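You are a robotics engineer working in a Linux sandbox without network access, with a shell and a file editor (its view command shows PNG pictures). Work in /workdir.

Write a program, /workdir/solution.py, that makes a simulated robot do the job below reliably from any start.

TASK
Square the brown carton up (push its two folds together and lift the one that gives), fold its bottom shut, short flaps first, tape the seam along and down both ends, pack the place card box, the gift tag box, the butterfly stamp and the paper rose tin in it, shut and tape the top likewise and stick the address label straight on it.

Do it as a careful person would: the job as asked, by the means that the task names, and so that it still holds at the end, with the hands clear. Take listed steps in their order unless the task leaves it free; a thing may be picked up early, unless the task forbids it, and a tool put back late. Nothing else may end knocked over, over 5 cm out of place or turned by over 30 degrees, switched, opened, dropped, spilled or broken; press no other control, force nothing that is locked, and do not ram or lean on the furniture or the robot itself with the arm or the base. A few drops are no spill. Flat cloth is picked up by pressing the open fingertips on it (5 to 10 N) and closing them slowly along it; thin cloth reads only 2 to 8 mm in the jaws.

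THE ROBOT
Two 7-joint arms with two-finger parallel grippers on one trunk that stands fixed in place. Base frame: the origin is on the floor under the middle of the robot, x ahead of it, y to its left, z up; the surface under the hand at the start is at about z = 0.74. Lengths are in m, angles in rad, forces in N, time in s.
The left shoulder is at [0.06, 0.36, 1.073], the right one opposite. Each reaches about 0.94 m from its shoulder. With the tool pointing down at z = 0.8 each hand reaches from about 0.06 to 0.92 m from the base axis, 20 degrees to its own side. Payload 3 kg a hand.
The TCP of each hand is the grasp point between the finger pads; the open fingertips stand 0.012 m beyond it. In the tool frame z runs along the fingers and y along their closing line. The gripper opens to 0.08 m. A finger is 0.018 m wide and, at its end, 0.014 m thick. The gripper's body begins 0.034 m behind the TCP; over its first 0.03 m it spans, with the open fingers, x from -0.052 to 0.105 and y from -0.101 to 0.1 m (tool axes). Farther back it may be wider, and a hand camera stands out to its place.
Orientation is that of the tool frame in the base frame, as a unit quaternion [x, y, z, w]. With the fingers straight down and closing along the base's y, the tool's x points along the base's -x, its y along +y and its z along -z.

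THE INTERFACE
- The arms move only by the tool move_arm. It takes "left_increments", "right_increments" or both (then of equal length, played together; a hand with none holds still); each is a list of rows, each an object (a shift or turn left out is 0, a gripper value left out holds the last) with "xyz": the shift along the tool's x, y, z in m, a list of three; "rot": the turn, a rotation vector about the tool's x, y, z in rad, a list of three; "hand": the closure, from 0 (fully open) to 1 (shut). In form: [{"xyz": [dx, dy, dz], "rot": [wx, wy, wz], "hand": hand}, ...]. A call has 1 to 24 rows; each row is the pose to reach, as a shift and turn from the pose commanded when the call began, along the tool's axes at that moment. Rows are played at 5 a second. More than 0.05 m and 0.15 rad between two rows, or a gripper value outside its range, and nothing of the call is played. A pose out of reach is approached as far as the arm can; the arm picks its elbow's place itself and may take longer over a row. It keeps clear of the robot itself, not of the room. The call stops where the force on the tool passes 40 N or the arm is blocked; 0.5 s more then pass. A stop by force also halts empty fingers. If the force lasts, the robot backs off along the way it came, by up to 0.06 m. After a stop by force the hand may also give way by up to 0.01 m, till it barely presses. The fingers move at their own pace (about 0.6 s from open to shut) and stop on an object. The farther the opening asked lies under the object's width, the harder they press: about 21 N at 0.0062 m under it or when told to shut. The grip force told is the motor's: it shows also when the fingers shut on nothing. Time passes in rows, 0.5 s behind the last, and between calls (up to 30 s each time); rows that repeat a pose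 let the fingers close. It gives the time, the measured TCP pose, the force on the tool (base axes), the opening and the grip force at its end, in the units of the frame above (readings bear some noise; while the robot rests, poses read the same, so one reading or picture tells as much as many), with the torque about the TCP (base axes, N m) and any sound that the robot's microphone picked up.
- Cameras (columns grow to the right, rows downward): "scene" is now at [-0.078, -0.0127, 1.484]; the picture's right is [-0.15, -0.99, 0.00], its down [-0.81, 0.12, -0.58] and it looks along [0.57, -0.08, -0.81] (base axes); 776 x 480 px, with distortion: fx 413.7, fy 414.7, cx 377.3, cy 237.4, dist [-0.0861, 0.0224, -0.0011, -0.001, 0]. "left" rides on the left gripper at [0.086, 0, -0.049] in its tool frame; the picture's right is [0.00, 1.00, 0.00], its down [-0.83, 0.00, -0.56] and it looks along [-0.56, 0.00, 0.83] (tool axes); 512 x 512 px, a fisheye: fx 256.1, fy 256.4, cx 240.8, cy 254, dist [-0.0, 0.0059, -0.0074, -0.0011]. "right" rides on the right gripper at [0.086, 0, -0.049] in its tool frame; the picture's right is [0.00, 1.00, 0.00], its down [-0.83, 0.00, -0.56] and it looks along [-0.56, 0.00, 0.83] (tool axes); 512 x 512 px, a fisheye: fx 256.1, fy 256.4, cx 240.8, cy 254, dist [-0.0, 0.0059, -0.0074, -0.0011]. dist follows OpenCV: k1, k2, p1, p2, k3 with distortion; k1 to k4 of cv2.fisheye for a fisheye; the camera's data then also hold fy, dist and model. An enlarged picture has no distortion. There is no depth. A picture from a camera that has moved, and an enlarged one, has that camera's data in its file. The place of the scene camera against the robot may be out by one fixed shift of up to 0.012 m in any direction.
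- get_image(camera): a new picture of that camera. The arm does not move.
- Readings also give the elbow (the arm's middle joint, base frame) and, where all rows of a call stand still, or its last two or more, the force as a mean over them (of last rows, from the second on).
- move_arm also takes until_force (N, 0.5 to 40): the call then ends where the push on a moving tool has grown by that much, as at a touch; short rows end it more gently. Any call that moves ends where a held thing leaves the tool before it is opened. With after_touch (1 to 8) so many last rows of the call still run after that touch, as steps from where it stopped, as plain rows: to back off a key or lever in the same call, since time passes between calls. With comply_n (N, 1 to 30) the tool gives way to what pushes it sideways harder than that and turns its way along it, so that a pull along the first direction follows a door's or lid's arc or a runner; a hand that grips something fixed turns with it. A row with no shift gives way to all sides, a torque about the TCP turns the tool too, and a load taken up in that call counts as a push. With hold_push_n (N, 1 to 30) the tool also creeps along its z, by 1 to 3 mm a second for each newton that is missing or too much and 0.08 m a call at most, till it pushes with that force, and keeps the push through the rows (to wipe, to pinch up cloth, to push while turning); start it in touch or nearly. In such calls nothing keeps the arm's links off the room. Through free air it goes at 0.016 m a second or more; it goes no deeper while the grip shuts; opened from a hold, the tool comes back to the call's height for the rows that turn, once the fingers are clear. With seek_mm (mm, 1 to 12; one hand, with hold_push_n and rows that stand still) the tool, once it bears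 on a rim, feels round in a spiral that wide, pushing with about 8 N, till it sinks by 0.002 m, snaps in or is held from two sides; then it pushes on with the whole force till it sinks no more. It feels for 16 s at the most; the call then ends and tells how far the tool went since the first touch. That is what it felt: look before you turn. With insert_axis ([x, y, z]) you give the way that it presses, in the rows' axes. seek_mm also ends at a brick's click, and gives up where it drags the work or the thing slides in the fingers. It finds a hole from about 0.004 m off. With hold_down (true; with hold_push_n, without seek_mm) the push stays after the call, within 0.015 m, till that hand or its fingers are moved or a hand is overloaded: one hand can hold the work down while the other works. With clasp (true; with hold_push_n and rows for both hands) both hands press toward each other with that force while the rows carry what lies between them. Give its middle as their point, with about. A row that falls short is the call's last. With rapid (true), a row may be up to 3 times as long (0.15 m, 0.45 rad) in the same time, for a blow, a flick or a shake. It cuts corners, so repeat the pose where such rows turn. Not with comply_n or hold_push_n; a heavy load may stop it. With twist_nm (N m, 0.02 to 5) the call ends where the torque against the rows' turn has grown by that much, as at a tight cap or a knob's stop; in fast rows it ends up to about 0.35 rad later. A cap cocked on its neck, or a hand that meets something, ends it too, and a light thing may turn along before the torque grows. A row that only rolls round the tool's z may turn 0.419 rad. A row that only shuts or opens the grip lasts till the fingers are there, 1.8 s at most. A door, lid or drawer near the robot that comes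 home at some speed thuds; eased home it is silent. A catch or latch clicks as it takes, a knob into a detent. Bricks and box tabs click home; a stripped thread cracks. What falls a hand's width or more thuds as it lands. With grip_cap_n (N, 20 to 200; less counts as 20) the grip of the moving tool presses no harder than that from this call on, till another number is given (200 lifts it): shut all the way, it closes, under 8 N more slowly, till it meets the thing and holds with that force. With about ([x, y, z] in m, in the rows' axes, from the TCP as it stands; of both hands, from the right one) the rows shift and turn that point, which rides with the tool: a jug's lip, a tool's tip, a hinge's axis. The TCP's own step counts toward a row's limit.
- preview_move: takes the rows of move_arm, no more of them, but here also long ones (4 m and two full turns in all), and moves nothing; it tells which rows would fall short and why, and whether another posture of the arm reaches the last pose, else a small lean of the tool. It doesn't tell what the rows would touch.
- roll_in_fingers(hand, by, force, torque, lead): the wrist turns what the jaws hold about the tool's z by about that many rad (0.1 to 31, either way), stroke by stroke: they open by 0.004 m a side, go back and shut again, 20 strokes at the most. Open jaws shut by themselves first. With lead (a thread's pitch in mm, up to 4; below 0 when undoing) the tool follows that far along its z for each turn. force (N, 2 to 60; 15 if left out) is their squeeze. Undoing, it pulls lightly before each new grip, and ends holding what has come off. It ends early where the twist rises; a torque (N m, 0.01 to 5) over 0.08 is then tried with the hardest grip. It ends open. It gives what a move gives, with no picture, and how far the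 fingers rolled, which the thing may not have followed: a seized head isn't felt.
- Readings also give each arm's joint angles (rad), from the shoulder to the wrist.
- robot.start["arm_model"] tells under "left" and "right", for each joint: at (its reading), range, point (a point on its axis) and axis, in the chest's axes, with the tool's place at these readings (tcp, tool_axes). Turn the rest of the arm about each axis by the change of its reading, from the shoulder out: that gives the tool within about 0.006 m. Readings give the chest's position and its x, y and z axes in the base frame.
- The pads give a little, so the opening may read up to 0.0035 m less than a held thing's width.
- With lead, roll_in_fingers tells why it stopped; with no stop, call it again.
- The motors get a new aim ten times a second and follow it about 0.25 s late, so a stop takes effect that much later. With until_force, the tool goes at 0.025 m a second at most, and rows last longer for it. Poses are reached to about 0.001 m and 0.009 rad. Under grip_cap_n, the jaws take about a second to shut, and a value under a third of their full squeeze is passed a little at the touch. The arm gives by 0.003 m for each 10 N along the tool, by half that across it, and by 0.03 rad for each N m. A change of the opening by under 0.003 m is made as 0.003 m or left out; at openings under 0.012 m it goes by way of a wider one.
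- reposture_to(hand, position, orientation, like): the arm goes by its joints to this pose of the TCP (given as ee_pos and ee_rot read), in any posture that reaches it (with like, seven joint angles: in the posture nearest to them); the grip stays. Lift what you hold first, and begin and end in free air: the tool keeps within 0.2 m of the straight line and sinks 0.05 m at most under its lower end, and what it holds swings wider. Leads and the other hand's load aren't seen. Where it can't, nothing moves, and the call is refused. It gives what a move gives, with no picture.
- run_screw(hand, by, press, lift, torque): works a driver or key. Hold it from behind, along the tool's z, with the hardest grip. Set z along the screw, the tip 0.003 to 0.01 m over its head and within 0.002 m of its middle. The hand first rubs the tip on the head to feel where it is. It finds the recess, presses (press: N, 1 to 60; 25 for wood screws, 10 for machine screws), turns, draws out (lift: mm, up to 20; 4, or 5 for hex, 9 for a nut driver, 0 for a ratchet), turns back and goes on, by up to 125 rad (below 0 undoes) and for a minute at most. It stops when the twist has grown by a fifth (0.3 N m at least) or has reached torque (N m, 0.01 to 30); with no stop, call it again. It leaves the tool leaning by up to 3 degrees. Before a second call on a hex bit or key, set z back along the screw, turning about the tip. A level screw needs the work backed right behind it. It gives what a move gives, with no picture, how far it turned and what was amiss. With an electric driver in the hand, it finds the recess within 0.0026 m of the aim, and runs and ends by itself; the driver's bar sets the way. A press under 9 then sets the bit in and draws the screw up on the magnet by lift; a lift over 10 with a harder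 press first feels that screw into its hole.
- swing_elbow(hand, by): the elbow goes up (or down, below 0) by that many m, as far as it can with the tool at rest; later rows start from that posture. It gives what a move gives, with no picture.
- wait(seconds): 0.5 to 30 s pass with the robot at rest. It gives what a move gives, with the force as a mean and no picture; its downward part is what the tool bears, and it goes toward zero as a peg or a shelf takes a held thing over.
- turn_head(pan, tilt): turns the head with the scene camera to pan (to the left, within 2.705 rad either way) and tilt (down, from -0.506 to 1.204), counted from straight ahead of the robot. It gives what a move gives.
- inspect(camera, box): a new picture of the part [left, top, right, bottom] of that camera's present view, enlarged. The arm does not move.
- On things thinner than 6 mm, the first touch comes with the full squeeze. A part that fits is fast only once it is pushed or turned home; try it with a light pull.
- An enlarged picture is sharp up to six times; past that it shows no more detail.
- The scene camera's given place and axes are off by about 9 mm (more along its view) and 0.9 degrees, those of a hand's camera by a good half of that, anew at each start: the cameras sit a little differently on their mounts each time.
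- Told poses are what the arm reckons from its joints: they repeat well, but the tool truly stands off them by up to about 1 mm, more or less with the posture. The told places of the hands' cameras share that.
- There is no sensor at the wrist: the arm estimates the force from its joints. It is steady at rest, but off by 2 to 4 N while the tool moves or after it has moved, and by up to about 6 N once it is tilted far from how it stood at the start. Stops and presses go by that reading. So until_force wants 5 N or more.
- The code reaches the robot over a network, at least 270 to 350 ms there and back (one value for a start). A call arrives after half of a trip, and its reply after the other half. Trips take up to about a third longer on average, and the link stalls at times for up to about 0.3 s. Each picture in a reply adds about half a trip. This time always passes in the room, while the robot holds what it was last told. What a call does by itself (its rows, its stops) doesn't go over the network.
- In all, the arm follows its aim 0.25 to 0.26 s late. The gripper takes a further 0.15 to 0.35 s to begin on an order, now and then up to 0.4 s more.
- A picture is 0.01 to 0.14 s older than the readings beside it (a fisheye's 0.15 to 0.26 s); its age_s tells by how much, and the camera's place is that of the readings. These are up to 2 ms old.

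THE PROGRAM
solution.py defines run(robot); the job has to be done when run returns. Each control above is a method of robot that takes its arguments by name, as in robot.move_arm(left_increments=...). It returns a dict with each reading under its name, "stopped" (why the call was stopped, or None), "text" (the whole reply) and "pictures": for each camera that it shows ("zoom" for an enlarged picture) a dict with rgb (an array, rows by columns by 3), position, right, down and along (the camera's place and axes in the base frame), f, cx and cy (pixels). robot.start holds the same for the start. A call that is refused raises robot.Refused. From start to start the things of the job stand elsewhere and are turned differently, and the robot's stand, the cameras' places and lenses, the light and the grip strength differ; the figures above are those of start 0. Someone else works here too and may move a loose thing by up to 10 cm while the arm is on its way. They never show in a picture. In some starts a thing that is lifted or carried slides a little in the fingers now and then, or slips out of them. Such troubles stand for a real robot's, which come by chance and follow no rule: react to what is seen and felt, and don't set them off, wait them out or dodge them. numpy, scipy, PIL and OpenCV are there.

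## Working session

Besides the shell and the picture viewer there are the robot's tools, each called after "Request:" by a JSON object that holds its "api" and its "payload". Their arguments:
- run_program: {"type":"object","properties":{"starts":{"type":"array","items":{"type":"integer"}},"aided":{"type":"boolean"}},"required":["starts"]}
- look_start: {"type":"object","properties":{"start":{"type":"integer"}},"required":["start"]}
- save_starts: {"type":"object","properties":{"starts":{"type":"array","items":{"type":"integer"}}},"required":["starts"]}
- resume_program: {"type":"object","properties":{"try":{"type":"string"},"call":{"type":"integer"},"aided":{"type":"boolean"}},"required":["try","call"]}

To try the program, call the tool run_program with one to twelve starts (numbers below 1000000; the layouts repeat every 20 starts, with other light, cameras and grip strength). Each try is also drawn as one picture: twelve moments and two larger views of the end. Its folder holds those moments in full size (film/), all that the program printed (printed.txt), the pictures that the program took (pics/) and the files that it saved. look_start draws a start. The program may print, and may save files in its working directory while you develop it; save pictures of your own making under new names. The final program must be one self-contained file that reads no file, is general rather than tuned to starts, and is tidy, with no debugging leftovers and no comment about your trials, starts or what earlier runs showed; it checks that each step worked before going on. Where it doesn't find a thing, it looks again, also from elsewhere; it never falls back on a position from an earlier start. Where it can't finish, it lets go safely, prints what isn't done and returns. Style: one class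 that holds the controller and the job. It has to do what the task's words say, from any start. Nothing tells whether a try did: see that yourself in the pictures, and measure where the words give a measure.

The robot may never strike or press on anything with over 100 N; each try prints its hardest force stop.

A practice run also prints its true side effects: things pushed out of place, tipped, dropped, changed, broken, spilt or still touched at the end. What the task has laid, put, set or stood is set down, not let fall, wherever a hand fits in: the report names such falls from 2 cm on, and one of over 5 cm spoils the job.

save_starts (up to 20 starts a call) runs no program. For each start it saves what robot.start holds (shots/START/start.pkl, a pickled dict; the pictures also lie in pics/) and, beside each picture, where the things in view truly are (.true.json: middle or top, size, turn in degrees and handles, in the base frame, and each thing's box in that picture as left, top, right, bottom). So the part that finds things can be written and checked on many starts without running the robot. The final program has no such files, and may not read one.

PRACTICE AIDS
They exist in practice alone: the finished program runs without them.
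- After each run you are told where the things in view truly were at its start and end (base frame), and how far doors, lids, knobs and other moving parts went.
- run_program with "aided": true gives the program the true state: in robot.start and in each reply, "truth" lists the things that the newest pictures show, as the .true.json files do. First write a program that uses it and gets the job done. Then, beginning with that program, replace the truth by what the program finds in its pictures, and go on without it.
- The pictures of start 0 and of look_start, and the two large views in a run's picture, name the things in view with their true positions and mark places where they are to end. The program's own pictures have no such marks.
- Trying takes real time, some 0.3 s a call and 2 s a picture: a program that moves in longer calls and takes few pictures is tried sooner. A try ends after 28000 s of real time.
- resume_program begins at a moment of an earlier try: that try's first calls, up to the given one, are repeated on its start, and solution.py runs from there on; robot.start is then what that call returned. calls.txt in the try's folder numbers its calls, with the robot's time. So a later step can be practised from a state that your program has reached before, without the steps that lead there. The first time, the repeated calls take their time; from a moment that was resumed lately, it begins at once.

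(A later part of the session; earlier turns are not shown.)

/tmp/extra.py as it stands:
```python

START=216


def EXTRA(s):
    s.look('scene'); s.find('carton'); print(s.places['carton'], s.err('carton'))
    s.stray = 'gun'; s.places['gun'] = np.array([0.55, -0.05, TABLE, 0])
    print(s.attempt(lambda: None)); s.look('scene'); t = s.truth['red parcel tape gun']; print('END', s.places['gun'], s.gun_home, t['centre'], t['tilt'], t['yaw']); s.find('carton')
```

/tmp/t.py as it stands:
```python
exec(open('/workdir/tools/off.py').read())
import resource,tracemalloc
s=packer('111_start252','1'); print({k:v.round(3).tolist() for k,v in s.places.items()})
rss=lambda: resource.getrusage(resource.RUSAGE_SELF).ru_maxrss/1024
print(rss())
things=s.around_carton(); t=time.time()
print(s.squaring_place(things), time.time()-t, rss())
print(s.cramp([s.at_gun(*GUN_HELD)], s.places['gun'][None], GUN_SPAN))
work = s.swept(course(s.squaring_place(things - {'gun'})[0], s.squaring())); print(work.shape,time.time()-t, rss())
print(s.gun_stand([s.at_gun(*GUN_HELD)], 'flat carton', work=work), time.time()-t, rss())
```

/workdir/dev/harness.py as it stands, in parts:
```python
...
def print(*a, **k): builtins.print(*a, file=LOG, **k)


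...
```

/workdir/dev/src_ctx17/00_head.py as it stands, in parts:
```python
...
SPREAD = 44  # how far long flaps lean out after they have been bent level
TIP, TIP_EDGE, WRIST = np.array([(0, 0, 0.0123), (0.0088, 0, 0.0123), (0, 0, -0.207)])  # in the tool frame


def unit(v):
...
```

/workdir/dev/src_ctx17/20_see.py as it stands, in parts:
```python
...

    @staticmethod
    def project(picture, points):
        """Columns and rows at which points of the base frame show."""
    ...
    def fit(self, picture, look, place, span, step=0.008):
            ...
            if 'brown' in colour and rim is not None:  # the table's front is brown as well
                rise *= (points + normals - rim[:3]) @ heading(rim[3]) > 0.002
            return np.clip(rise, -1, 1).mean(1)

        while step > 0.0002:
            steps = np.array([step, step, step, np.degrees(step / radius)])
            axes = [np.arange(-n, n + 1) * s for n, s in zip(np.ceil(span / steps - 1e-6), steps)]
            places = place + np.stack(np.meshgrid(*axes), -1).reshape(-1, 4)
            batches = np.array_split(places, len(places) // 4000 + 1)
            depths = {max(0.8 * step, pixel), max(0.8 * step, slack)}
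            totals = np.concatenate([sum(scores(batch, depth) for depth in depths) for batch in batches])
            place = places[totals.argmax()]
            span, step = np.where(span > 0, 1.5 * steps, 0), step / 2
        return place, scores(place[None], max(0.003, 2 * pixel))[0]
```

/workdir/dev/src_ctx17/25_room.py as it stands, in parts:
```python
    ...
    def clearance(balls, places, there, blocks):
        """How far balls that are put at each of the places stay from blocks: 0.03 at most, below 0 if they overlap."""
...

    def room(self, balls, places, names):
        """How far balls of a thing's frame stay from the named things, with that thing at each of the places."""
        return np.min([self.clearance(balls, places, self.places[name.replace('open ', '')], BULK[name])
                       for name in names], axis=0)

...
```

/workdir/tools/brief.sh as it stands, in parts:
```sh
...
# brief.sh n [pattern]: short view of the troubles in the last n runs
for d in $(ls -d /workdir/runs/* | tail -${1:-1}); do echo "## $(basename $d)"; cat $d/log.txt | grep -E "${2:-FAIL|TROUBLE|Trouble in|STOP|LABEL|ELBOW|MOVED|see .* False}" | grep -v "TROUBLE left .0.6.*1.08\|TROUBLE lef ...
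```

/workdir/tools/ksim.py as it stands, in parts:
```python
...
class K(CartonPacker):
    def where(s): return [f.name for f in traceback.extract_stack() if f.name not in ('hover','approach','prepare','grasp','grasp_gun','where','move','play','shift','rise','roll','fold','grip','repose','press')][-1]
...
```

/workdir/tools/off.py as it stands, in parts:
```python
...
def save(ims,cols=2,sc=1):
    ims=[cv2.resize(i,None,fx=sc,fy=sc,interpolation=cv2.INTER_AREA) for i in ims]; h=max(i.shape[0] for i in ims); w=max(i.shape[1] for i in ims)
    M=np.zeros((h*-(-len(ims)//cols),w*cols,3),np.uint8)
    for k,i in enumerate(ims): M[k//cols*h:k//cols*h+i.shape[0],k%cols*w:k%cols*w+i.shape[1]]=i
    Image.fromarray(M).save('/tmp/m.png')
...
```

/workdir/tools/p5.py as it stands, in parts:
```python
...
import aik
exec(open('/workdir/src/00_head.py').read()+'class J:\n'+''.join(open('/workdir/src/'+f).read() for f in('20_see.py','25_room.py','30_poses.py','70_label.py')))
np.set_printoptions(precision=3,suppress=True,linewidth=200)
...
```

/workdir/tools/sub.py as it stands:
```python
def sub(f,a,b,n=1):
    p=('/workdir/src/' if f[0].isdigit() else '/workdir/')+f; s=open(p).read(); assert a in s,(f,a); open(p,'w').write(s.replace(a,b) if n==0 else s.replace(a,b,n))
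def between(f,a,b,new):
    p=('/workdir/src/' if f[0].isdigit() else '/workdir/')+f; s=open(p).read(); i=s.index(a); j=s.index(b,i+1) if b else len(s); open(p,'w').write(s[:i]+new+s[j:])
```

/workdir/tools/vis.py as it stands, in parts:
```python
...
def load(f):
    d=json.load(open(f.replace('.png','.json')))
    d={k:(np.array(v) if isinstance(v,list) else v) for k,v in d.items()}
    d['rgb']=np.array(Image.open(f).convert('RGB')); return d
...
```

```bash
cd /workdir && python3 - <<'E'
exec(open('/workdir/tools/sub.py').read())
between('25_room.py','    @staticmethod\n    def clearance','    def room(self','''    def clearance(self, balls, places, there, blocks):
        """How far balls that are put at each of the places stay from blocks: 0.03 at most, below 0 if they overlap."""
        if len(places) > BATCH:
            return np.concatenate([self.clearance(balls, places[first:first + BATCH], there, blocks)
                                   for first in range(0, len(places), BATCH)])
        least = np.full(len(places), 0.03)
        origins = (places[:, 0] - there[0] + 1j * (places[:, 1] - there[1])) * np.exp(-1j * np.radians(there[3]))
        spins = np.exp(1j * np.radians(places[:, 3] - there[3]))
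        for x0, x1, y0, y1, height in blocks:
            over = np.maximum(places[0, 2] + balls[:, 2] - there[2] - height, 0)
            low = over - balls[:, 3] < 0.03
            if low.any():
                points = origins[:, None] + spins[:, None] * (balls[low, 0] + 1j * balls[low, 1])
                x, y = np.maximum(x0 - points.real, points.real - x1), np.maximum(y0 - points.imag, points.imag - y1)
                outside = np.sqrt(np.maximum(x, 0) ** 2 + np.maximum(y, 0) ** 2 + over[low] ** 2)
                away = np.where(outside > 0, outside, np.maximum(x, y))
                least = np.minimum(least, (away - balls[low, 3]).min(1))
        return least

''')
sub('20_see.py',"np.array_split(places, len(places) // 4000 + 1)","np.array_split(places, len(places) // BATCH + 1)")
sub('00_head.py',"# in the tool frame\n","# in the tool frame\nBATCH = 500  # how many places are weighed at a time, which bounds the memory in use\n")
E
grep -n -A3 "^BATCH" src/00_head.py; sed -n 14,40p src/25_room.py; python3 /tmp/t.py; cat tools/sub.py
```

```text
28:BATCH = 500  # how many places are weighed at a time, which bounds the memory in use
29-
30-
31-def unit(v):
        return (BULK.keys() & self.places.keys()) - {'flat carton', 'carton', 'site', 'table edge'}

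    def clearance(self, balls, places, there, blocks):
        """How far balls that are put at each of the places stay from blocks: 0.03 at most, below 0 if they overlap."""
        if len(places) > BATCH:
            return np.concatenate([self.clearance(balls, places[first:first + BATCH], there, blocks)
                                   for first in range(0, len(places), BATCH)])
        least = np.full(len(places), 0.03)
        origins = (places[:, 0] - there[0] + 1j * (places[:, 1] - there[1])) * np.exp(-1j * np.radians(there[3]))
        spins = np.exp(1j * np.radians(places[:, 3] - there[3]))
        for x0, x1, y0, y1, height in blocks:
            over = np.maximum(places[0, 2] + balls[:, 2] - there[2] - height, 0)
            low = over - balls[:, 3] < 0.03
            if low.any():
                points = origins[:, None] + spins[:, None] * (balls[low, 0] + 1j * balls[low, 1])
                x, y = np.maximum(x0 - points.real, points.real - x1), np.maximum(y0 - points.imag, points.imag - y1)
                outside = np.sqrt(np.maximum(x, 0) ** 2 + np.maximum(y, 0) ** 2 + over[low] ** 2)
                away = np.where(outside > 0, outside, np.maximum(x, y))
                least = np.minimum(least, (away - balls[low, 3]).min(1))
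        return least

    def room(self, balls, places, names):
        """How far balls of a thing's frame stay from the named things, with that thing at each of the places."""
        return np.min([self.clearance(balls, places, self.places[name.replace('open ', '')], BULK[name])
                       for name in names], axis=0)

    def room_to_grip(self, step, opening, places, names):
{'flat carton': [0.49, 0.25, 0.74, 5.621], 'gun': [0.39, -0.164, 0.74, 9.559], 'feeder': [0.476, -0.316, 0.74, -15.528], 'board': [0.603, 0.56, 0.74, -81.551], 'leaflet': [0.69, 0.083, 0.74, -4.109], 'table edge': [0.279, 0.123, 0.74, 0.008], 'place card box': [0.55, 0.504, 0.746, 8.827], 'gift tag box': [0.534, 0.596, 0.746, 8.103], 'butterfly stamp': [0.679, 0.524, 0.746, 14.286], 'paper rose tin': [0.666, 0.617, 0.746, 0.0], 'label': [0.476, -0.316, 0.74, -15.528]}
100.91796875
(array([ 0.47 ,  0.265,  0.74 , -4.379]), np.float64(0.013306417483464696)) 1.7153995037078857 127.80078125
[0.]
(572, 4) 3.0835936069488525 127.80078125
[ 0.48  -0.149  0.74   3.559] 3.65324068069458 127.80078125
def sub(f,a,b,n=1):
    p=('/workdir/src/' if f[0].isdigit() else '/workdir/')+f; s=open(p).read(); assert a in s,(f,a); open(p,'w').write(s.replace(a,b) if n==0 else s.replace(a,b,n))
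def between(f,a,b,new):
    p=('/workdir/src/' if f[0].isdigit() else '/workdir/')+f; s=open(p).read(); i=s.index(a); j=s.index(b,i+1) if b else len(s); open(p,'w').write(s[:i]+new+s[j:])
```

```bash
cd /workdir && cat >> dev/harness.py <<'E'
    import resource; print('PEAK MB', resource.getrusage(resource.RUSAGE_SELF).ru_maxrss // 1024, 'cpu', round(resource.getrusage(resource.RUSAGE_SELF).ru_utime))
E
python3 tools/build.py 0 4 -x dev/x34.py
```

```text
(no output)
```

Request:
{"api": "run_program", "payload": {"starts": [252,256,245,241,250,243], "aided": true}}

```text
start 252: the program ran to its end; ended at 610 s after 252 calls; force stops 0; side effects: none; picture: runs/112_start252/film.png
truly, at the start (base frame, m): brown carton middle [0.487, 0.25, 0.742], turned -83.0 degrees; place card box middle [0.551, 0.504, 0.762], turned 99.0 degrees; brown carton inside top [0.443, 0.245, 0.818], turned -83.0 degrees; gift tag box middle [0.534, 0.597, 0.76], turned 99.0 degrees; butterfly stamp middle [0.681, 0.524, 0.759], turned 104.0 degrees; paper rose tin middle [0.667, 0.617, 0.762], turned 99.0 degrees; address label middle [0.476, -0.317, 0.815], turned -105.0 degrees; brown carton back wall middle [0.505, 0.101, 0.751], turned to 178.0 degrees (shut 90.0, open 0.0); brown carton back bottom flap middle [0.416, 0.091, 0.751], turned to 0.0 degrees (shut 90.0, open 0.0); brown carton back top flap middle [0.593, 0.111, 0.751], turned to 0.0 degrees (shut 90.0, open 0.0); red parcel tape gun middle [0.477, -0.132, 0.769], turned 10.0 degrees; brown carton front bottom flap middle [0.399, 0.24, 0.742], turned to 0.0 degrees (shut 90.0, open 0.0); brown carton left wall middle [0.483, 0.285, 0.748], turned to 2.0 degrees (shut 90.0, open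 0.0); carton leaflet middle [0.776, 0.078, 0.873], turned -95.0 degrees; brown carton left bottom flap middle [0.399, 0.275, 0.748], turned to 0.0 degrees (shut 90.0, open 0.0); brown carton front top flap middle [0.576, 0.26, 0.742], turned to 0.0 degrees (shut 90.0, open 0.0)
truly, at the end (base frame, m): brown carton middle [0.468, 0.225, 0.866], turned -105.0 degrees; place card box middle [0.551, 0.504, 0.762], turned 99.0 degrees; gift tag box middle [0.534, 0.597, 0.76], turned 99.0 degrees; butterfly stamp middle [0.681, 0.524, 0.759], turned 104.0 degrees; paper rose tin middle [0.667, 0.617, 0.762], turned 99.0 degrees; address label middle [0.476, -0.317, 0.815], turned -105.0 degrees; brown carton left bottom flap middle [0.559, 0.273, 0.913], turned to 89.8 degrees (shut 90.0, open 0.0); brown carton left wall middle [0.57, 0.31, 0.866], turned to 87.4 degrees (shut 90.0, open 0.0); brown carton front bottom flap middle [0.498, 0.217, 0.94], turned to 53.3 degrees (shut 90.0, open 0.0); brown carton back bottom flap middle [0.585, 0.186, 0.94], turned to 53.3 degrees (shut 90.0, open 0.0); brown carton back wall middle [0.615, 0.178, 0.866], turned to 92.6 degrees (shut 90.0, open 0.0); brown carton left top flap middle [0.57, 0.309, 0.782], turned to 0.2 degrees (shut 90.0, open 0.0); brown carton right bottom flap middle [0.524, 0.13, 0.912], turned to 91.1 degrees (shut 90.0, open 0.0); label feeder middle [0.502, -0.323, 0.777], turned -105.0 degrees; brown carton front top flap middle [0.468, 0.224, 0.778], turned to 0.6 degrees (shut 90.0, open 0.0); order board middle [0.605, 0.56, 0.743], turned 99.0 degrees
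truly, parts that move: brown carton back wall turns from 90 (shut) to 0 (open) degrees: 178 at the start, 46 to 178 on the way, 92.6 at the end; brown carton back bottom flap turns from 90 (shut) to 0 (open) degrees: 0 at the start, 0 to 90.3 on the way, 53.3 at the end; brown carton back top flap turns from 90 (shut) to 0 (open) degrees: 0 at the start, -0.4 to 1.6 on the way, 0.8 at the end; brown carton front bottom flap turns from 90 (shut) to 0 (open) degrees: 0 at the start, 0 to 90.3 on the way, 53.3 at the end; brown carton left wall turns from 90 (shut) to 0 (open) degrees: 2 at the start, 2 to 134 on the way, 87.4 at the end; brown carton left bottom flap turns from 90 (shut) to 0 (open) degrees: 0 at the start, 0 to 163.3 on the way, 89.8 at the end; brown carton front top flap turns from 90 (shut) to 0 (open) degrees: 0 at the start, -0.7 to 0.6 on the way, 0.6 at the end; brown carton left top flap turns from 90 (shut) to 0 (open) degrees: 0 at the start, 0 to 0.2 on the way, 0.2 at the end

start 256: the program ran to its end; ended at 552 s after 256 calls; force stops 0; side effects: none; picture: runs/112_start256/film.png
truly, at the start (base frame, m): brown carton middle [0.51, 0.17, 0.742], turned -90.0 degrees; place card box middle [0.686, 0.567, 0.762], turned -45.0 degrees; brown carton inside top [0.465, 0.17, 0.818], turned -90.0 degrees; gift tag box middle [0.755, 0.503, 0.76], turned -45.0 degrees; butterfly stamp middle [0.593, 0.473, 0.759], turned -40.0 degrees; paper rose tin middle [0.66, 0.407, 0.762], turned -45.0 degrees; address label middle [0.544, -0.335, 0.815], turned -90.0 degrees; brown carton back wall middle [0.51, 0.02, 0.751], turned to 178.0 degrees (shut 90.0, open 0.0); brown carton back bottom flap middle [0.421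, 0.02, 0.751], turned to 0.0 degrees (shut 90.0, open 0.0); brown carton back top flap middle [0.599, 0.02, 0.751], turned to 0.0 degrees (shut 90.0, open 0.0); red parcel tape gun middle [0.53, -0.19, 0.769], turned 0.0 degrees; brown carton front bottom flap middle [0.421, 0.17, 0.742], turned to 0.0 degrees (shut 90.0, open 0.0); brown carton front top flap middle [0.599, 0.17, 0.742], turned to 0.0 degrees (shut 90.0, open 0.0); brown carton left wall middle [0.51, 0.205, 0.748], turned to 2.0 degrees (shut 90.0, open 0.0); brown carton left bottom flap middle [0.425, 0.205, 0.748], turned to 0.0 degrees (shut 90.0, open 0.0); brown carton left top flap middle [0.595, 0.205, 0.748], turned to 0.0 degrees (shut 90.0, open 0.0)
truly, at the end (base frame, m): brown carton middle [0.495, 0.168, 0.866], turned -105.0 degrees; place card box middle [0.686, 0.567, 0.762], turned -45.0 degrees; gift tag box middle [0.755, 0.503, 0.76], turned -45.0 degrees; butterfly stamp middle [0.593, 0.473, 0.759], turned -40.0 degrees; paper rose tin middle [0.66, 0.407, 0.762], turned -45.0 degrees; address label middle [0.544, -0.335, 0.815], turned -90.0 degrees; brown carton left bottom flap middle [0.586, 0.217, 0.913], turned to 89.9 degrees (shut 90.0, open 0.0); brown carton left wall middle [0.597, 0.254, 0.866], turned to 87.4 degrees (shut 90.0, open 0.0); brown carton front bottom flap middle [0.525, 0.16, 0.94], turned to 53.3 degrees (shut 90.0, open 0.0); brown carton back bottom flap middle [0.613, 0.131, 0.94], turned to 53.3 degrees (shut 90.0, open 0.0); label feeder middle [0.57, -0.335, 0.777], turned -90.0 degrees; brown carton left top flap middle [0.597, 0.254, 0.782], turned to 0.0 degrees (shut 90.0, open 0.0); brown carton back wall middle [0.642, 0.123,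 0.866], turned to 92.6 degrees (shut 90.0, open 0.0); order board middle [0.676, 0.49, 0.743], turned -45.0 degrees; brown carton right bottom flap middle [0.552, 0.074, 0.913], turned to 90.6 degrees (shut 90.0, open 0.0); brown carton front top flap middle [0.496, 0.168, 0.778], turned to 1.3 degrees (shut 90.0, open 0.0)
truly, parts that move: brown carton back wall turns from 90 (shut) to 0 (open) degrees: 178 at the start, 45.4 to 178 on the way, 92.6 at the end; brown carton back bottom flap turns from 90 (shut) to 0 (open) degrees: 0 at the start, 0 to 90.3 on the way, 53.3 at the end; brown carton back top flap turns from 90 (shut) to 0 (open) degrees: 0 at the start, -0.2 to 1.8 on the way, 0.5 at the end; brown carton front bottom flap turns from 90 (shut) to 0 (open) degrees: 0 at the start, 0 to 90.3 on the way, 53.3 at the end; brown carton front top flap turns from 90 (shut) to 0 (open) degrees: 0 at the start, 0 to 1.4 on the way, 1.3 at the end; brown carton left wall turns from 90 (shut) to 0 (open) degrees: 2 at the start, 2 to 134.6 on the way, 87.4 at the end; brown carton left bottom flap turns from 90 (shut) to 0 (open) degrees: 0 at the start, 0 to 165.9 on the way, 89.9 at the end; brown carton left top flap turns from 90 (shut) to 0 (open) degrees: 0 at the start, 0 to 0 on the way, 0 at the end

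start 245: the program ran to its end; ended at 655 s after 322 calls; force stops 0; side effects: none; picture: runs/112_start245/film.png
truly, at the start (base frame, m): brown carton middle [0.494, 0.221, 0.742], turned -97.0 degrees; place card box middle [0.544, 0.445, 0.762], turned -170.0 degrees; brown carton inside top [0.449, 0.227, 0.818], turned -97.0 degrees; gift tag box middle [0.452, 0.427, 0.76], turned -170.0 degrees; butterfly stamp middle [0.522, 0.576, 0.759], turned -165.0 degrees; paper rose tin middle [0.429, 0.56, 0.762], turned -170.0 degrees; address label middle [0.433, -0.347, 0.815], turned -128.0 degrees; brown carton back top flap middle [0.564, 0.062, 0.751], turned to 0.0 degrees (shut 90.0, open 0.0); brown carton back wall middle [0.476, 0.073, 0.751], turned to 178.0 degrees (shut 90.0, open 0.0); carton leaflet middle [0.797, 0.157, 0.873], turned -86.0 degrees; red parcel tape gun middle [0.504, -0.174, 0.769], turned 10.0 degrees; brown carton front top flap middle [0.582, 0.211, 0.742], turned to 0.0 degrees (shut 90.0, open 0.0); brown carton back bottom flap middle [0.387, 0.083, 0.751], turned to 0.0 degrees (shut 90.0, open 0.0); brown carton left top flap middle [0.582, 0.246, 0.748], turned to 0.0 degrees (shut 90.0, open 0.0); brown carton left wall middle [0.498, 0.256, 0.748], turned to 2.0 degrees (shut 90.0, open 0.0); order board middle [0.488, 0.499, 0.743], turned -170.0 degrees
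truly, at the end (base frame, m): brown carton middle [0.364, 0.071, 0.866], turned -104.0 degrees; place card box middle [0.544, 0.445, 0.762], turned -170.0 degrees; gift tag box middle [0.452, 0.427, 0.76], turned -170.0 degrees; butterfly stamp middle [0.522, 0.576, 0.759], turned -165.0 degrees; paper rose tin middle [0.429, 0.56, 0.762], turned -170.0 degrees; address label middle [0.438, -0.349, 0.815], turned -135.0 degrees; label feeder middle [0.454, -0.363, 0.777], turned -128.0 degrees; brown carton left wall middle [0.466, 0.157, 0.866], turned to 87.4 degrees (shut 90.0, open 0.0); brown carton left bottom flap middle [0.455, 0.121, 0.913], turned to 89.8 degrees (shut 90.0, open 0.0); order board middle [0.488, 0.499, 0.743], turned -170.0 degrees; carton leaflet middle [0.797, 0.157, 0.873], turned -86.0 degrees; brown carton left top flap middle [0.466, 0.157, 0.782], turned to 0.0 degrees (shut 90.0, open 0.0); brown carton back bottom flap middle [0.482, 0.034, 0.94], turned to 53.3 degrees (shut 90.0, open 0.0); brown carton front bottom flap middle [0.394, 0.064, 0.94], turned to 53.3 degrees (shut 90.0, open 0.0); tea towel middle [0.745, -0.636, 0.756], its own corners [[0.72, -0.563, 0.741], [0.617, -0.659, 0.741], [0.862, -0.689, 0.744], [0.793, -0.521, 0.742]], 28% lying open; brown carton back wall middle [0.511, 0.027, 0.866], turned to 92.6 degrees (shut 90.0, open 0.0)
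truly, parts that move: brown carton back top flap turns from 90 (shut) to 0 (open) degrees: 0 at the start, 0 to 1.2 on the way, 0.5 at the end; brown carton back wall turns from 90 (shut) to 0 (open) degrees: 178 at the start, 45.1 to 178 on the way, 92.6 at the end; brown carton front top flap turns from 90 (shut) to 0 (open) degrees: 0 at the start, -0.1 to 1.2 on the way, 1.2 at the end; brown carton back bottom flap turns from 90 (shut) to 0 (open) degrees: 0 at the start, 0 to 90.3 on the way, 53.3 at the end; brown carton left top flap turns from 90 (shut) to 0 (open) degrees: 0 at the start, 0 to 0 on the way, 0 at the end; brown carton left wall turns from 90 (shut) to 0 (open) degrees: 2 at the start, 2 to 134.9 on the way, 87.4 at the end; brown carton left bottom flap turns from 90 (shut) to 0 (open) degrees: 0 at the start, 0 to 167.8 on the way, 89.8 at the end; brown carton front bottom flap turns from 90 (shut) to 0 (open) degrees: 0 at the start, 0 to 90.3 on the way, 53.3 at the end

start 241: the program ran to its end; ended at 338 s after 158 calls; force stops 0; side effects: none; picture: runs/112_start241/film.png
truly, at the start (base frame, m): brown carton middle [0.48, 0.11, 0.742], turned -83.0 degrees; place card box middle [0.428, 0.484, 0.762], turned 32.0 degrees; brown carton inside top [0.436, 0.104, 0.818], turned -83.0 degrees; gift tag box middle [0.506, 0.536, 0.76], turned 32.0 degrees; butterfly stamp middle [0.497, 0.372, 0.759], turned 37.0 degrees; paper rose tin middle [0.577, 0.421, 0.762], turned 32.0 degrees; address label middle [0.504, -0.39, 0.815], turned -130.0 degrees; brown carton back bottom flap middle [0.411, -0.05, 0.751], turned to 0.0 degrees (shut 90.0, open 0.0); order board middle [0.5, 0.456, 0.743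], turned 32.0 degrees; brown carton back wall middle [0.499, -0.039, 0.751], turned to 178.0 degrees (shut 90.0, open 0.0); brown carton front bottom flap middle [0.392, 0.099, 0.742], turned to 0.0 degrees (shut 90.0, open 0.0); red parcel tape gun middle [0.475, -0.22, 0.769], turned 0.0 degrees; brown carton left bottom flap middle [0.392, 0.134, 0.748], turned to 0.0 degrees (shut 90.0, open 0.0); brown carton back top flap middle [0.587, -0.028, 0.751], turned to 0.0 degrees (shut 90.0, open 0.0); brown carton left wall middle [0.476, 0.145, 0.748], turned to 2.0 degrees (shut 90.0, open 0.0); brown carton front top flap middle [0.568, 0.121, 0.742], turned to 0.0 degrees (shut 90.0, open 0.0)
truly, at the end (base frame, m): brown carton middle [0.488, 0.101, 0.866], turned -105.0 degrees; place card box middle [0.428, 0.484, 0.762], turned 32.0 degrees; gift tag box middle [0.506, 0.536, 0.76], turned 32.0 degrees; butterfly stamp middle [0.497, 0.372, 0.759], turned 37.0 degrees; paper rose tin middle [0.577, 0.421, 0.762], turned 32.0 degrees; address label middle [0.504, -0.39, 0.815], turned -130.0 degrees; brown carton left bottom flap middle [0.579, 0.149, 0.912], turned to 91.2 degrees (shut 90.0, open 0.0); brown carton left wall middle [0.591, 0.186, 0.866], turned to 87.4 degrees (shut 90.0, open 0.0); label feeder middle [0.524, -0.406, 0.777], turned -130.0 degrees; brown carton front bottom flap middle [0.518, 0.093, 0.94], turned to 53.3 degrees (shut 90.0, open 0.0); order board middle [0.5, 0.456, 0.743], turned 32.0 degrees; brown carton back bottom flap middle [0.605, 0.063, 0.94], turned to 53.2 degrees (shut 90.0, open 0.0); brown carton left top flap middle [0.591, 0.186, 0.782], turned to 0.0 degrees (shut 90.0, open 0.0); brown carton back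 wall middle [0.635, 0.055, 0.866], turned to 92.6 degrees (shut 90.0, open 0.0); brown carton right bottom flap middle [0.543, 0.006, 0.913], turned to 90.0 degrees (shut 90.0, open 0.0); brown carton right wall middle [0.532, -0.03, 0.866], turned to 87.4 degrees (shut 90.0, open 0.0)
truly, parts that move: brown carton back bottom flap turns from 90 (shut) to 0 (open) degrees: 0 at the start, 0 to 90.3 on the way, 53.2 at the end; brown carton back wall turns from 90 (shut) to 0 (open) degrees: 178 at the start, 45.1 to 178 on the way, 92.6 at the end; brown carton front bottom flap turns from 90 (shut) to 0 (open) degrees: 0 at the start, 0 to 90.3 on the way, 53.3 at the end; brown carton left bottom flap turns from 90 (shut) to 0 (open) degrees: 0 at the start, 0 to 170.9 on the way, 91.2 at the end; brown carton back top flap turns from 90 (shut) to 0 (open) degrees: 0 at the start, 0 to 1.1 on the way, 0.9 at the end; brown carton left wall turns from 90 (shut) to 0 (open) degrees: 2 at the start, 2 to 134.9 on the way, 87.4 at the end; brown carton front top flap turns from 90 (shut) to 0 (open) degrees: 0 at the start, 0 to 0.7 on the way, 0.7 at the end; brown carton left top flap turns from 90 (shut) to 0 (open) degrees: 0 at the start, 0 to 0 on the way, 0 at the end

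start 250: the program ran to its end; ended at 623 s after 284 calls; force stops 0; side effects: none; picture: runs/112_start250/film.png
truly, at the start (base frame, m): brown carton middle [0.439, 0.207, 0.742], turned -79.0 degrees; place card box middle [0.639, 0.53, 0.762], turned -140.0 degrees; brown carton inside top [0.395, 0.198, 0.818], turned -79.0 degrees; gift tag box middle [0.569, 0.467, 0.76], turned -140.0 degrees; butterfly stamp middle [0.554, 0.631, 0.759], turned -135.0 degrees; paper rose tin middle [0.482, 0.57, 0.762], turned -140.0 degrees; address label middle [0.406, -0.306, 0.815], turned -82.0 degrees; brown carton back wall middle [0.468, 0.06, 0.751], turned to 178.0 degrees (shut 90.0, open 0.0); brown carton back top flap middle [0.555, 0.077, 0.751], turned to -0.0 degrees (shut 90.0, open 0.0); brown carton back bottom flap middle [0.381, 0.042, 0.751], turned to 0.0 degrees (shut 90.0, open 0.0); carton leaflet middle [0.705, 0.156, 0.873], turned -89.0 degrees; red parcel tape gun middle [0.414, -0.124, 0.769], turned -12.0 degrees; brown carton front top flap middle [0.526, 0.224, 0.742], turned to 0.0 degrees (shut 90.0, open 0.0); brown carton left wall middle [0.432, 0.241, 0.748], turned to 2.0 degrees (shut 90.0, open 0.0); brown carton front bottom flap middle [0.352, 0.189, 0.742], turned to 0.0 degrees (shut 90.0, open 0.0); brown carton left top flap middle [0.515, 0.258, 0.748], turned to 0.0 degrees (shut 90.0, open 0.0)
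truly, at the end (base frame, m): brown carton middle [0.386, 0.258, 0.866], turned -105.0 degrees; place card box middle [0.639, 0.53, 0.762], turned -140.0 degrees; gift tag box middle [0.569, 0.467, 0.76], turned -140.0 degrees; butterfly stamp middle [0.554, 0.631, 0.759], turned -135.0 degrees; paper rose tin middle [0.482, 0.57, 0.762], turned -140.0 degrees; address label middle [0.408, -0.307, 0.815], turned -82.0 degrees; brown carton left bottom flap middle [0.477, 0.307, 0.913], turned to 90.0 degrees (shut 90.0, open 0.0); brown carton back bottom flap middle [0.503, 0.22, 0.94], turned to 53.2 degrees (shut 90.0, open 0.0); brown carton left wall middle [0.488, 0.343, 0.866], turned to 87.4 degrees (shut 90.0, open 0.0); brown carton front bottom flap middle [0.416, 0.25, 0.94], turned to 53.3 degrees (shut 90.0, open 0.0); brown carton back wall middle [0.533, 0.213, 0.866], turned to 92.6 degrees (shut 90.0, open 0.0); brown carton left top flap middle [0.488, 0.343, 0.782], turned to 0.0 degrees (shut 90.0, open 0.0); brown carton right bottom flap middle [0.442, 0.164, 0.913], turned to 89.6 degrees (shut 90.0, open 0.0); label feeder middle [0.434, -0.304, 0.777], turned -82.0 degrees; brown carton back top flap middle [0.533, 0.213, 0.778], turned to 0.7 degrees (shut 90.0, open 0.0); carton leaflet middle [0.705, 0.156, 0.873], turned -89.0 degrees
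truly, parts that move: brown carton back wall turns from 90 (shut) to 0 (open) degrees: 178 at the start, 45.1 to 178 on the way, 92.6 at the end; brown carton back top flap turns from 90 (shut) to 0 (open) degrees: -0 at the start, -0.1 to 1.2 on the way, 0.7 at the end; brown carton back bottom flap turns from 90 (shut) to 0 (open) degrees: 0 at the start, 0 to 90.3 on the way, 53.2 at the end; brown carton front top flap turns from 90 (shut) to 0 (open) degrees: 0 at the start, -0.1 to 1.1 on the way, 1.1 at the end; brown carton left wall turns from 90 (shut) to 0 (open) degrees: 2 at the start, 2 to 134.9 on the way, 87.4 at the end; brown carton front bottom flap turns from 90 (shut) to 0 (open) degrees: 0 at the start, 0 to 90.3 on the way, 53.3 at the end; brown carton left top flap turns from 90 (shut) to 0 (open) degrees: 0 at the start, 0 to 0 on the way, 0 at the end; brown carton right bottom flap turns from 90 (shut) to 0 (open) degrees: -0 at the start, -0 to 165.8 on the way, 89.6 at the end

start 243: the program ran to its end; ended at 273 s after 125 calls; force stops 0; side effects: carton back bottom is still touched; carton front bottom is still touched; oc gun is still touched; picture: runs/112_start243/film.png
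truly, at the start (base frame, m): brown carton middle [0.606, 0.066, 0.742], turned -86.0 degrees; place card box middle [0.649, 0.363, 0.762], turned 68.0 degrees; brown carton inside top [0.562, 0.063, 0.818], turned -86.0 degrees; gift tag box middle [0.681, 0.451, 0.76], turned 68.0 degrees; butterfly stamp middle [0.771, 0.313, 0.759], turned 73.0 degrees; paper rose tin middle [0.807, 0.4, 0.762], turned 68.0 degrees; address label middle [0.58, -0.53, 0.815], turned -54.0 degrees; brown carton back wall middle [0.616, -0.084, 0.751], turned to 178.0 degrees (shut 90.0, open 0.0); brown carton back top flap middle [0.705, -0.078, 0.751], turned to 0.0 degrees (shut 90.0, open 0.0); brown carton back bottom flap middle [0.528, -0.09, 0.751], turned to 0.0 degrees (shut 90.0, open 0.0); red parcel tape gun middle [0.657, -0.337, 0.769], turned 0.0 degrees; order board middle [0.724, 0.383, 0.743], turned 68.0 degrees; brown carton front top flap middle [0.695, 0.072, 0.742], turned to 0.0 degrees (shut 90.0, open 0.0); carton leaflet middle [0.912, -0.006, 0.873], turned -79.0 degrees; brown carton left wall middle [0.604, 0.101, 0.748], turned to 2.0 degrees (shut 90.0, open 0.0); brown carton left top flap middle [0.689, 0.107, 0.748], turned to 0.0 degrees (shut 90.0, open 0.0)
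truly, at the end (base frame, m): brown carton middle [0.497, 0.072, 0.866], turned -105.0 degrees; place card box middle [0.649, 0.363, 0.762], turned 68.0 degrees; brown carton inside top [0.572, 0.052, 0.911], turned -105.0 degrees; gift tag box middle [0.681, 0.451, 0.76], turned 68.0 degrees; butterfly stamp middle [0.771, 0.313, 0.759], turned 73.0 degrees; paper rose tin middle [0.807, 0.4, 0.762], turned 68.0 degrees; address label middle [0.58, -0.53, 0.815], turned -54.0 degrees; brown carton left bottom flap middle [0.588, 0.12, 0.912], turned to 91.1 degrees (shut 90.0, open 0.0); brown carton left wall middle [0.6, 0.157, 0.866], turned to 87.4 degrees (shut 90.0, open 0.0); brown carton front bottom flap middle [0.534, 0.062, 0.917], turned to 90.3 degrees (shut 90.0, open 0.0); brown carton back bottom flap middle [0.607, 0.035, 0.917], turned to 90.3 degrees (shut 90.0, open 0.0); red parcel tape gun middle [0.521, -0.157, 1.106], turned 59.0 degrees; brown carton back wall middle [0.644, 0.025, 0.866], turned to 92.6 degrees (shut 90.0, open 0.0); brown carton right bottom flap middle [0.553, -0.023, 0.913], turned to 90.5 degrees (shut 90.0, open 0.0); brown carton left top flap middle [0.6, 0.157, 0.781], turned to -0.0 degrees (shut 90.0, open 0.0); brown carton front top flap middle [0.498, 0.072, 0.778], turned to 0.6 degrees (shut 90.0, open 0.0)
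truly, parts that move: brown carton back wall turns from 90 (shut) to 0 (open) degrees: 178 at the start, 45.8 to 178 on the way, 92.6 at the end; brown carton back top flap turns from 90 (shut) to 0 (open) degrees: 0 at the start, -0.5 to 1 on the way, 0.8 at the end; brown carton back bottom flap turns from 90 (shut) to 0 (open) degrees: 0 at the start, -1.5 to 90.3 on the way, 90.3 at the end; brown carton front top flap turns from 90 (shut) to 0 (open) degrees: 0 at the start, 0 to 0.8 on the way, 0.6 at the end; brown carton left wall turns from 90 (shut) to 0 (open) degrees: 2 at the start, 2 to 134.2 on the way, 87.4 at the end; brown carton left top flap turns from 90 (shut) to 0 (open) degrees: 0 at the start, 0 to 0 on the way, -0 at the end; brown carton left bottom flap turns from 90 (shut) to 0 (open) degrees: 0 at the start, 0 to 169.8 on the way, 91.1 at the end; brown carton right wall turns from 90 (shut) to 0 (open) degrees: 2 at the start, 2 to 89.6 on the way, 87.4 at the end
```

```bash
cd /workdir && for d in runs/112_*; do echo "## $d"; grep -hE "DROP|LIES|AFTER|Trouble|STOP|FAIL|PEAK" $d/log.txt | grep -v "slipped out" | sed "s/  */ /g; s/'//g; s/; the commanded pose[^[]*/ /; s/the force on the tool //; s/h \[[^]]*\]//" | cut -c1-140; done
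```

```text
## runs/112_start241
DROP 0 row 8 of 14 [ 0.483 -0.203 1.087]
LIES #114 [ 0.476 -0.221 0.809]  yaw 1.0 tilt 1 [0.778, 0.839]
Trouble: the upturned gun is not to be seen.
Trouble: the upturned gun is not to be seen.
Trouble: the upturned gun is not to be seen.
AFTER False #158 [ 0.345 -0.12 0.781]  yaw 1.0 tilt 90 [0.643, 0.919]
PEAK MB 143 cpu 24
## runs/112_start243
DROP 0 row 13 of 14 [ 0.507 -0.219 1.148]
LIES #124 [ 0.521 -0.157 1.106]  yaw 59.0 tilt 82 [0.949, 1.262]
AFTER True #125 [ 0.521 -0.157 1.106]  yaw 59.0 tilt 82 [0.949, 1.262]
PEAK MB 145 cpu 17
## runs/112_start245
DROP 0 row 1 of 14 [ 0.498 -0.195 0.94 ]
LIES #123 [ 0.559 -0.184 0.769]  yaw 10.0 tilt 0 [0.74, 0.798]
AFTER True #126 [ 0.559 -0.184 0.769]  yaw 10.0 tilt 0 [0.74, 0.798]
DROP 1 row 8 of 14 [ 0.415 -0.213 1.085]
LIES #161 [ 0.33 -0.269 0.769]  yaw 21.0 tilt 0 [0.74, 0.798]
AFTER True #177 [ 0.56 -0.174 0.769]  yaw 11.0 tilt 0 [0.74, 0.798]
DROP 2 row 2 of 14 [ 0.49 -0.204 0.961]
LIES #202 [ 0.572 -0.202 0.769]  yaw 14.0 tilt 0 [0.74, 0.798]
AFTER True #205 [ 0.572 -0.202 0.769]  yaw 14.0 tilt 0 [0.74, 0.798]
DROP 3 row 1 of 14 [ 0.522 -0.218 0.941]
LIES #240 [ 0.592 -0.211 0.769]  yaw 12.0 tilt 0 [0.74, 0.798]
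AFTER True #243 [ 0.592 -0.211 0.769]  yaw 12.0 tilt 0 [0.74, 0.798]
DROP 4 row 10 of 14 [ 0.394 -0.219 1.129]
LIES #278 [ 0.602 -0.206 0.808]  yaw 13.0 tilt 0 [0.778, 0.838]
Trouble: the upturned gun is not to be seen.
Trouble: the upturned gun is not to be seen.
Trouble: the upturned gun is not to be seen.
AFTER False #322 [ 0.315 -0.119 0.781]  yaw -3.0 tilt 90 [0.643, 0.919]
PEAK MB 144 cpu 36
## runs/112_start250
DROP 0 row 14 of 15 [ 0.396 -0.031 1.149]
LIES #113 [ 0.413 -0.125 0.809]  yaw -12.0 tilt 0 [0.779, 0.838]
AFTER True #130 [ 0.414 -0.126 0.769]  yaw -12.0 tilt 0 [0.74, 0.798]
DROP 1 row 5 of 15 [ 0.386 -0.087 1.013]
LIES #155 [ 0.39 -0.13 0.769]  yaw -9.0 tilt 0 [0.74, 0.798]
AFTER True #158 [ 0.39 -0.13 0.769]  yaw -9.0 tilt 0 [0.74, 0.798]
DROP 2 row 6 of 15 [ 0.376 -0.082 1.033]
LIES #183 [ 0.389 -0.132 0.809]  yaw -8.0 tilt 0 [0.779, 0.839]
AFTER True #199 [ 0.391 -0.131 0.769]  yaw -8.0 tilt 0 [0.74, 0.798]
DROP 3 row 10 of 15 [ 0.39 -0.05 1.11]
LIES #224 [ 0.391 -0.134 0.809]  yaw -8.0 tilt 0 [0.779, 0.838]
AFTER True #241 [ 0.393 -0.132 0.769]  yaw -9.0 tilt 0 [0.74, 0.798]
DROP 4 row 5 of 15 [ 0.375 -0.092 1.014]
LIES #266 [ 0.395 -0.172 0.769]  yaw 23.0 tilt 0 [0.74, 0.798]
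AFTER True #282 [ 0.394 -0.133 0.769]  yaw -8.0 tilt 0 [0.74, 0.798]
PEAK MB 144 cpu 34
## runs/112_start252
DROP 0 row 8 of 14 [ 0.464 -0.082 1.086]
LIES #125 [ 0.457 -0.11 0.808]  yaw 9.0 tilt 1 [0.778, 0.839]
 #153 STOP stopped in row 6 (right hand): changed by as much as was asked [retrieve_gun, grasp, play, move]
Trouble: the fallen gun could not be gripped.
Trouble: the fallen gun could not be gripped.
Trouble: the fallen gun could not be gripped.
AFTER False #252 [0.375 0.103 0.789]  yaw -54.0 tilt 90 [0.676, 0.903]
PEAK MB 144 cpu 45
## runs/112_start256
DROP 0 row 11 of 14 [ 0.506 -0.123 1.148]
LIES #125 [ 0.501 -0.189 0.809]  yaw -6.0 tilt 0 [0.78, 0.838]
AFTER True #147 [ 0.513 -0.188 0.769]  yaw -5.0 tilt 0 [0.74, 0.798]
DROP 1 row 11 of 14 [ 0.503 -0.123 1.148]
LIES #172 [ 0.513 -0.186 0.809]  yaw -5.0 tilt 0 [0.779, 0.838]
Trouble: the fallen gun could not be gripped.
Trouble: the right hand found nothing to press on.
Trouble: the right hand found nothing to press on.
AFTER False #256 [0.43 0.039 0.769]  yaw -43.0 tilt 180 [0.739, 0.799]
PEAK MB 144 cpu 40
```

```bash
cd /workdir && python3 - <<'E'
import glob
from PIL import Image
ims=[]
for st in (241,245,252,256):
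    f=sorted(glob.glob('runs/112_start%d/pics/*_scene.png'%st))[-1]; im=Image.open(f).convert('RGB').crop((250,110,610,360)).resize((720,500),Image.LANCZOS); ims.append(im)
M=Image.new('RGB',(1440,1000))
for k,i in enumerate(ims): M.paste(i,(k%2*720,k//2*500))
M.save('/tmp/m.png')
E
```

```text
(no output)
```

View /tmp/m.png

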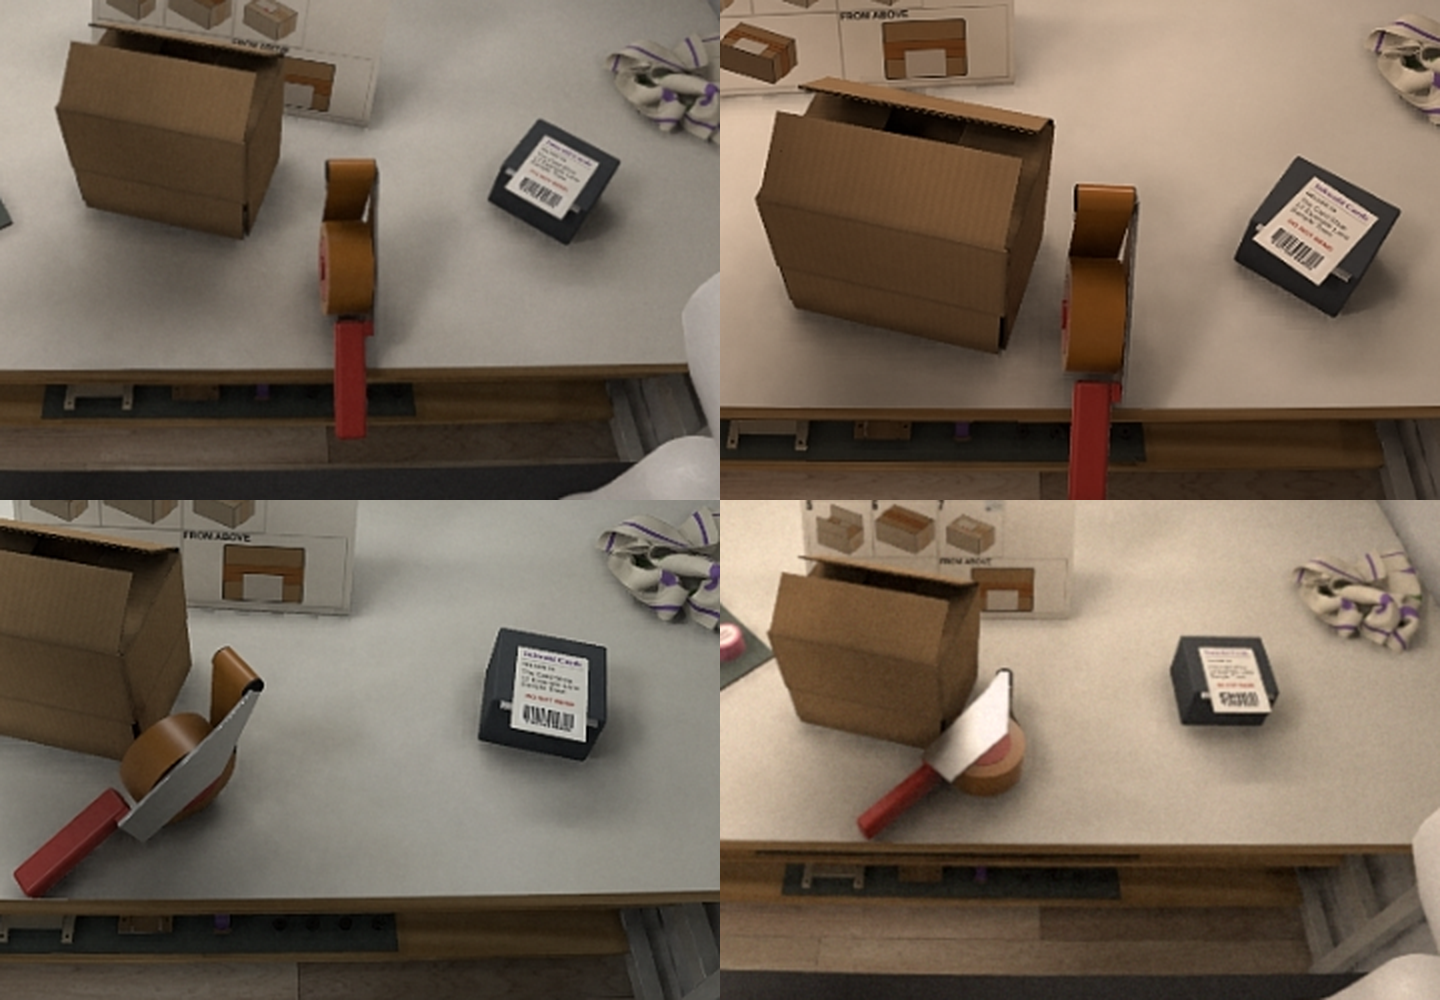

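```bash
cd /workdir && sed -n '/DROP 1/,$p' runs/112_start256/log.txt | grep -v "TROUBLE left" | sed "s/  */ /g; s/'//g" | cut -c1-200 | head -24; grep -h "AFTER False" runs/112_*/log.txt; python3 - <<'E'
import pickle,glob
for st in (241,245,252,256):
    f=sorted(glob.glob('/workdir/runs/112_start%d/look_find_stray*'%st))[-1]; p,pl,tr,_,_=pickle.load(open(f,'rb')); print(st,f[-24:],tr['red parcel tape gun'],pl['table edge'].round(3),pl['carton'].round(3))
E
ls runs/112_start256/pics | grep png | tail -32 | tr '\n' ' '
```

```text
DROP 1 row 11 of 14 [ 0.503 -0.123 1.148]
TROUBLE at call 164 t 384 [grip:378, move:352, check_loads:372]
TROUBLE right [ 0.504 -0.123 1.149] [ 0. 0.5 -0.4] [-0.96 1.42 1.78 1.85 -0.21 1.58 -2.28]
Trouble: the gun slipped out of the right hand.
LIES #172 [ 0.513 -0.186 0.809] h [ 0.419 -0.195 0.808] yaw -5.0 tilt 0 [0.779, 0.838]
 #183 MOVED upturned gun [ 32.7 -35.2 0.9] err upturn 27.6 -29.4 0.7 [find_stray, right_gun, retrieve_gun, grasp]
 #187 MOVED upturned gun [-37.9 40.6 -1.9] err upturn -10.4 11.2 -1.3 [right_gun, retrieve_gun, grasp, sight]
 #193 see upturned gun False score 0.31 moved [0. 0. 0.] err upturn -5.1 4.6 -0.8
 #200 MOVED upturned gun [ 39.7 -30.6 -1.4] err upturn 34.3 -24.7 -1.7 [find_stray, right_gun, retrieve_gun, grasp]
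TROUBLE at call 201 t 457 [find_stray:689, right_gun:1371, retrieve_gun:1401]
TROUBLE right [0.335 0.153 0.798] [-0.4 1.3 -0.9] [-0.05 1.25 1.24 1.98 -1.39 1.15 -0.56]
Trouble: the fallen gun could not be gripped.
 #209 MOVED upturned gun [-44. 105.4 -3.4] err upturn 3.5 0.7 2.2 [EXTRA, attempt, find_stray, find]
 #212 MOVED upturned gun [ 22.2 -22.6 -1.2] err upturn 25.7 -21.9 0.9 [right_gun, retrieve_gun, grippable, sight]
TROUBLE at call 225 t 498 [find_stray:689, right_gun:1371, retrieve_gun:1392, grippable:1285, press:387]
TROUBLE right [0.307 0.178 0.789] [-0.2 0.8 0.7] [ 0.24 0.92 0.93 1.97 -1.04 0.83 1.76]
Trouble: the right hand found nothing to press on.
 #233 MOVED upturned gun [-45.2 106.5 -3. ] err upturn 3.4 0.7 2.6 [EXTRA, attempt, find_stray, find]
 #236 MOVED upturned gun [ 22.2 -22.2 -0.1] err upturn 25.6 -21.5 2.5 [right_gun, retrieve_gun, grippable, sight]
TROUBLE at call 249 t 540 [find_stray:689, right_gun:1371, retrieve_gun:1392, grippable:1285, press:387]
TROUBLE right [0.306 0.177 0.79 ] [0. 0.8 0.3] [ 0.24 0.92 0.93 1.97 -1.05 0.83 1.78]
Trouble: the right hand found nothing to press on.
AFTER False #256 [0.43 0.039 0.769] h [0.374 0.116 0.768] yaw -43.0 tilt 180 [0.739, 0.799]
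PEAK MB 144 cpu 40
AFTER False #158 [ 0.345 -0.12   0.781] h [ 0.258 -0.122  0.743] yaw 1.0 tilt 90 [0.643, 0.919]
AFTER False #322 [ 0.315 -0.119  0.781] h [ 0.228 -0.114  0.743] yaw -3.0 tilt 90 [0.643, 0.919]
AFTER False #252 [0.375 0.103 0.789] h [0.32  0.179 0.772] yaw -54.0 tilt 90 [0.676, 0.903]
AFTER False #256 [0.43  0.039 0.769] h [0.374 0.116 0.768] yaw -43.0 tilt 180 [0.739, 0.799]
241 /look_find_stray_144.pkl {'name': 'red parcel tape gun', 'centre': [0.345, -0.12, 0.781], 'size': [0.307, 0.125, 0.058], 'yaw': 1.0, 'tilt': 90, 'foot_top_z': [0.643, 0.919], 'handles': [[0.258, -0.122, 0.743]]} [ 0.279 -0.005  0.74   0.072] [  0.563   0.075   0.74  -15.523]
245 /look_find_stray_308.pkl {'name': 'red parcel tape gun', 'centre': [0.315, -0.119, 0.781], 'size': [0.307, 0.125, 0.058], 'yaw': -3.0, 'tilt': 90, 'foot_top_z': [0.643, 0.919], 'handles': [[0.228, -0.114, 0.743]]} [0.28  0.143 0.74  0.126] [  0.438   0.05    0.74  -14.608]
252 /look_find_stray_210.pkl {'name': 'red parcel tape gun', 'centre': [0.375, 0.103, 0.789], 'size': [0.307, 0.125, 0.058], 'yaw': -54.0, 'tilt': 90, 'foot_top_z': [0.676, 0.903], 'handles': [[0.32, 0.179, 0.772]]} [ 0.279  0.104  0.74  -0.18 ] [  0.54    0.202   0.74  -15.392]
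256 /look_find_stray_232.pkl {'name': 'red parcel tape gun', 'centre': [0.43, 0.039, 0.769], 'size': [0.307, 0.125, 0.058], 'yaw': -43.0, 'tilt': 180, 'foot_top_z': [0.739, 0.799], 'handles': [[0.374, 0.116, 0.768]]} [ 0.327  0.144  0.74  -0.188] [  0.568   0.144   0.74  -15.261]
162_right.png 165_right.png 181_zoom.png 182_scene.png 186_zoom.png 189_zoom.png 193_right.png 196_right.png 201_scene.png 208_scene.png 209_scene.png 210_zoom.png 213_right.png 216_right.png 219_right.png 224_right.png 227_right.png 230_right.png 235_right.png 238_right.png 240_scene.png 246_scene.png 247_zoom.png 250_right.png 253_right.png 265_scene.png 271_scene.png 272_zoom.png 275_right.png 278_right.png 290_scene.png 296_scene.png 
```

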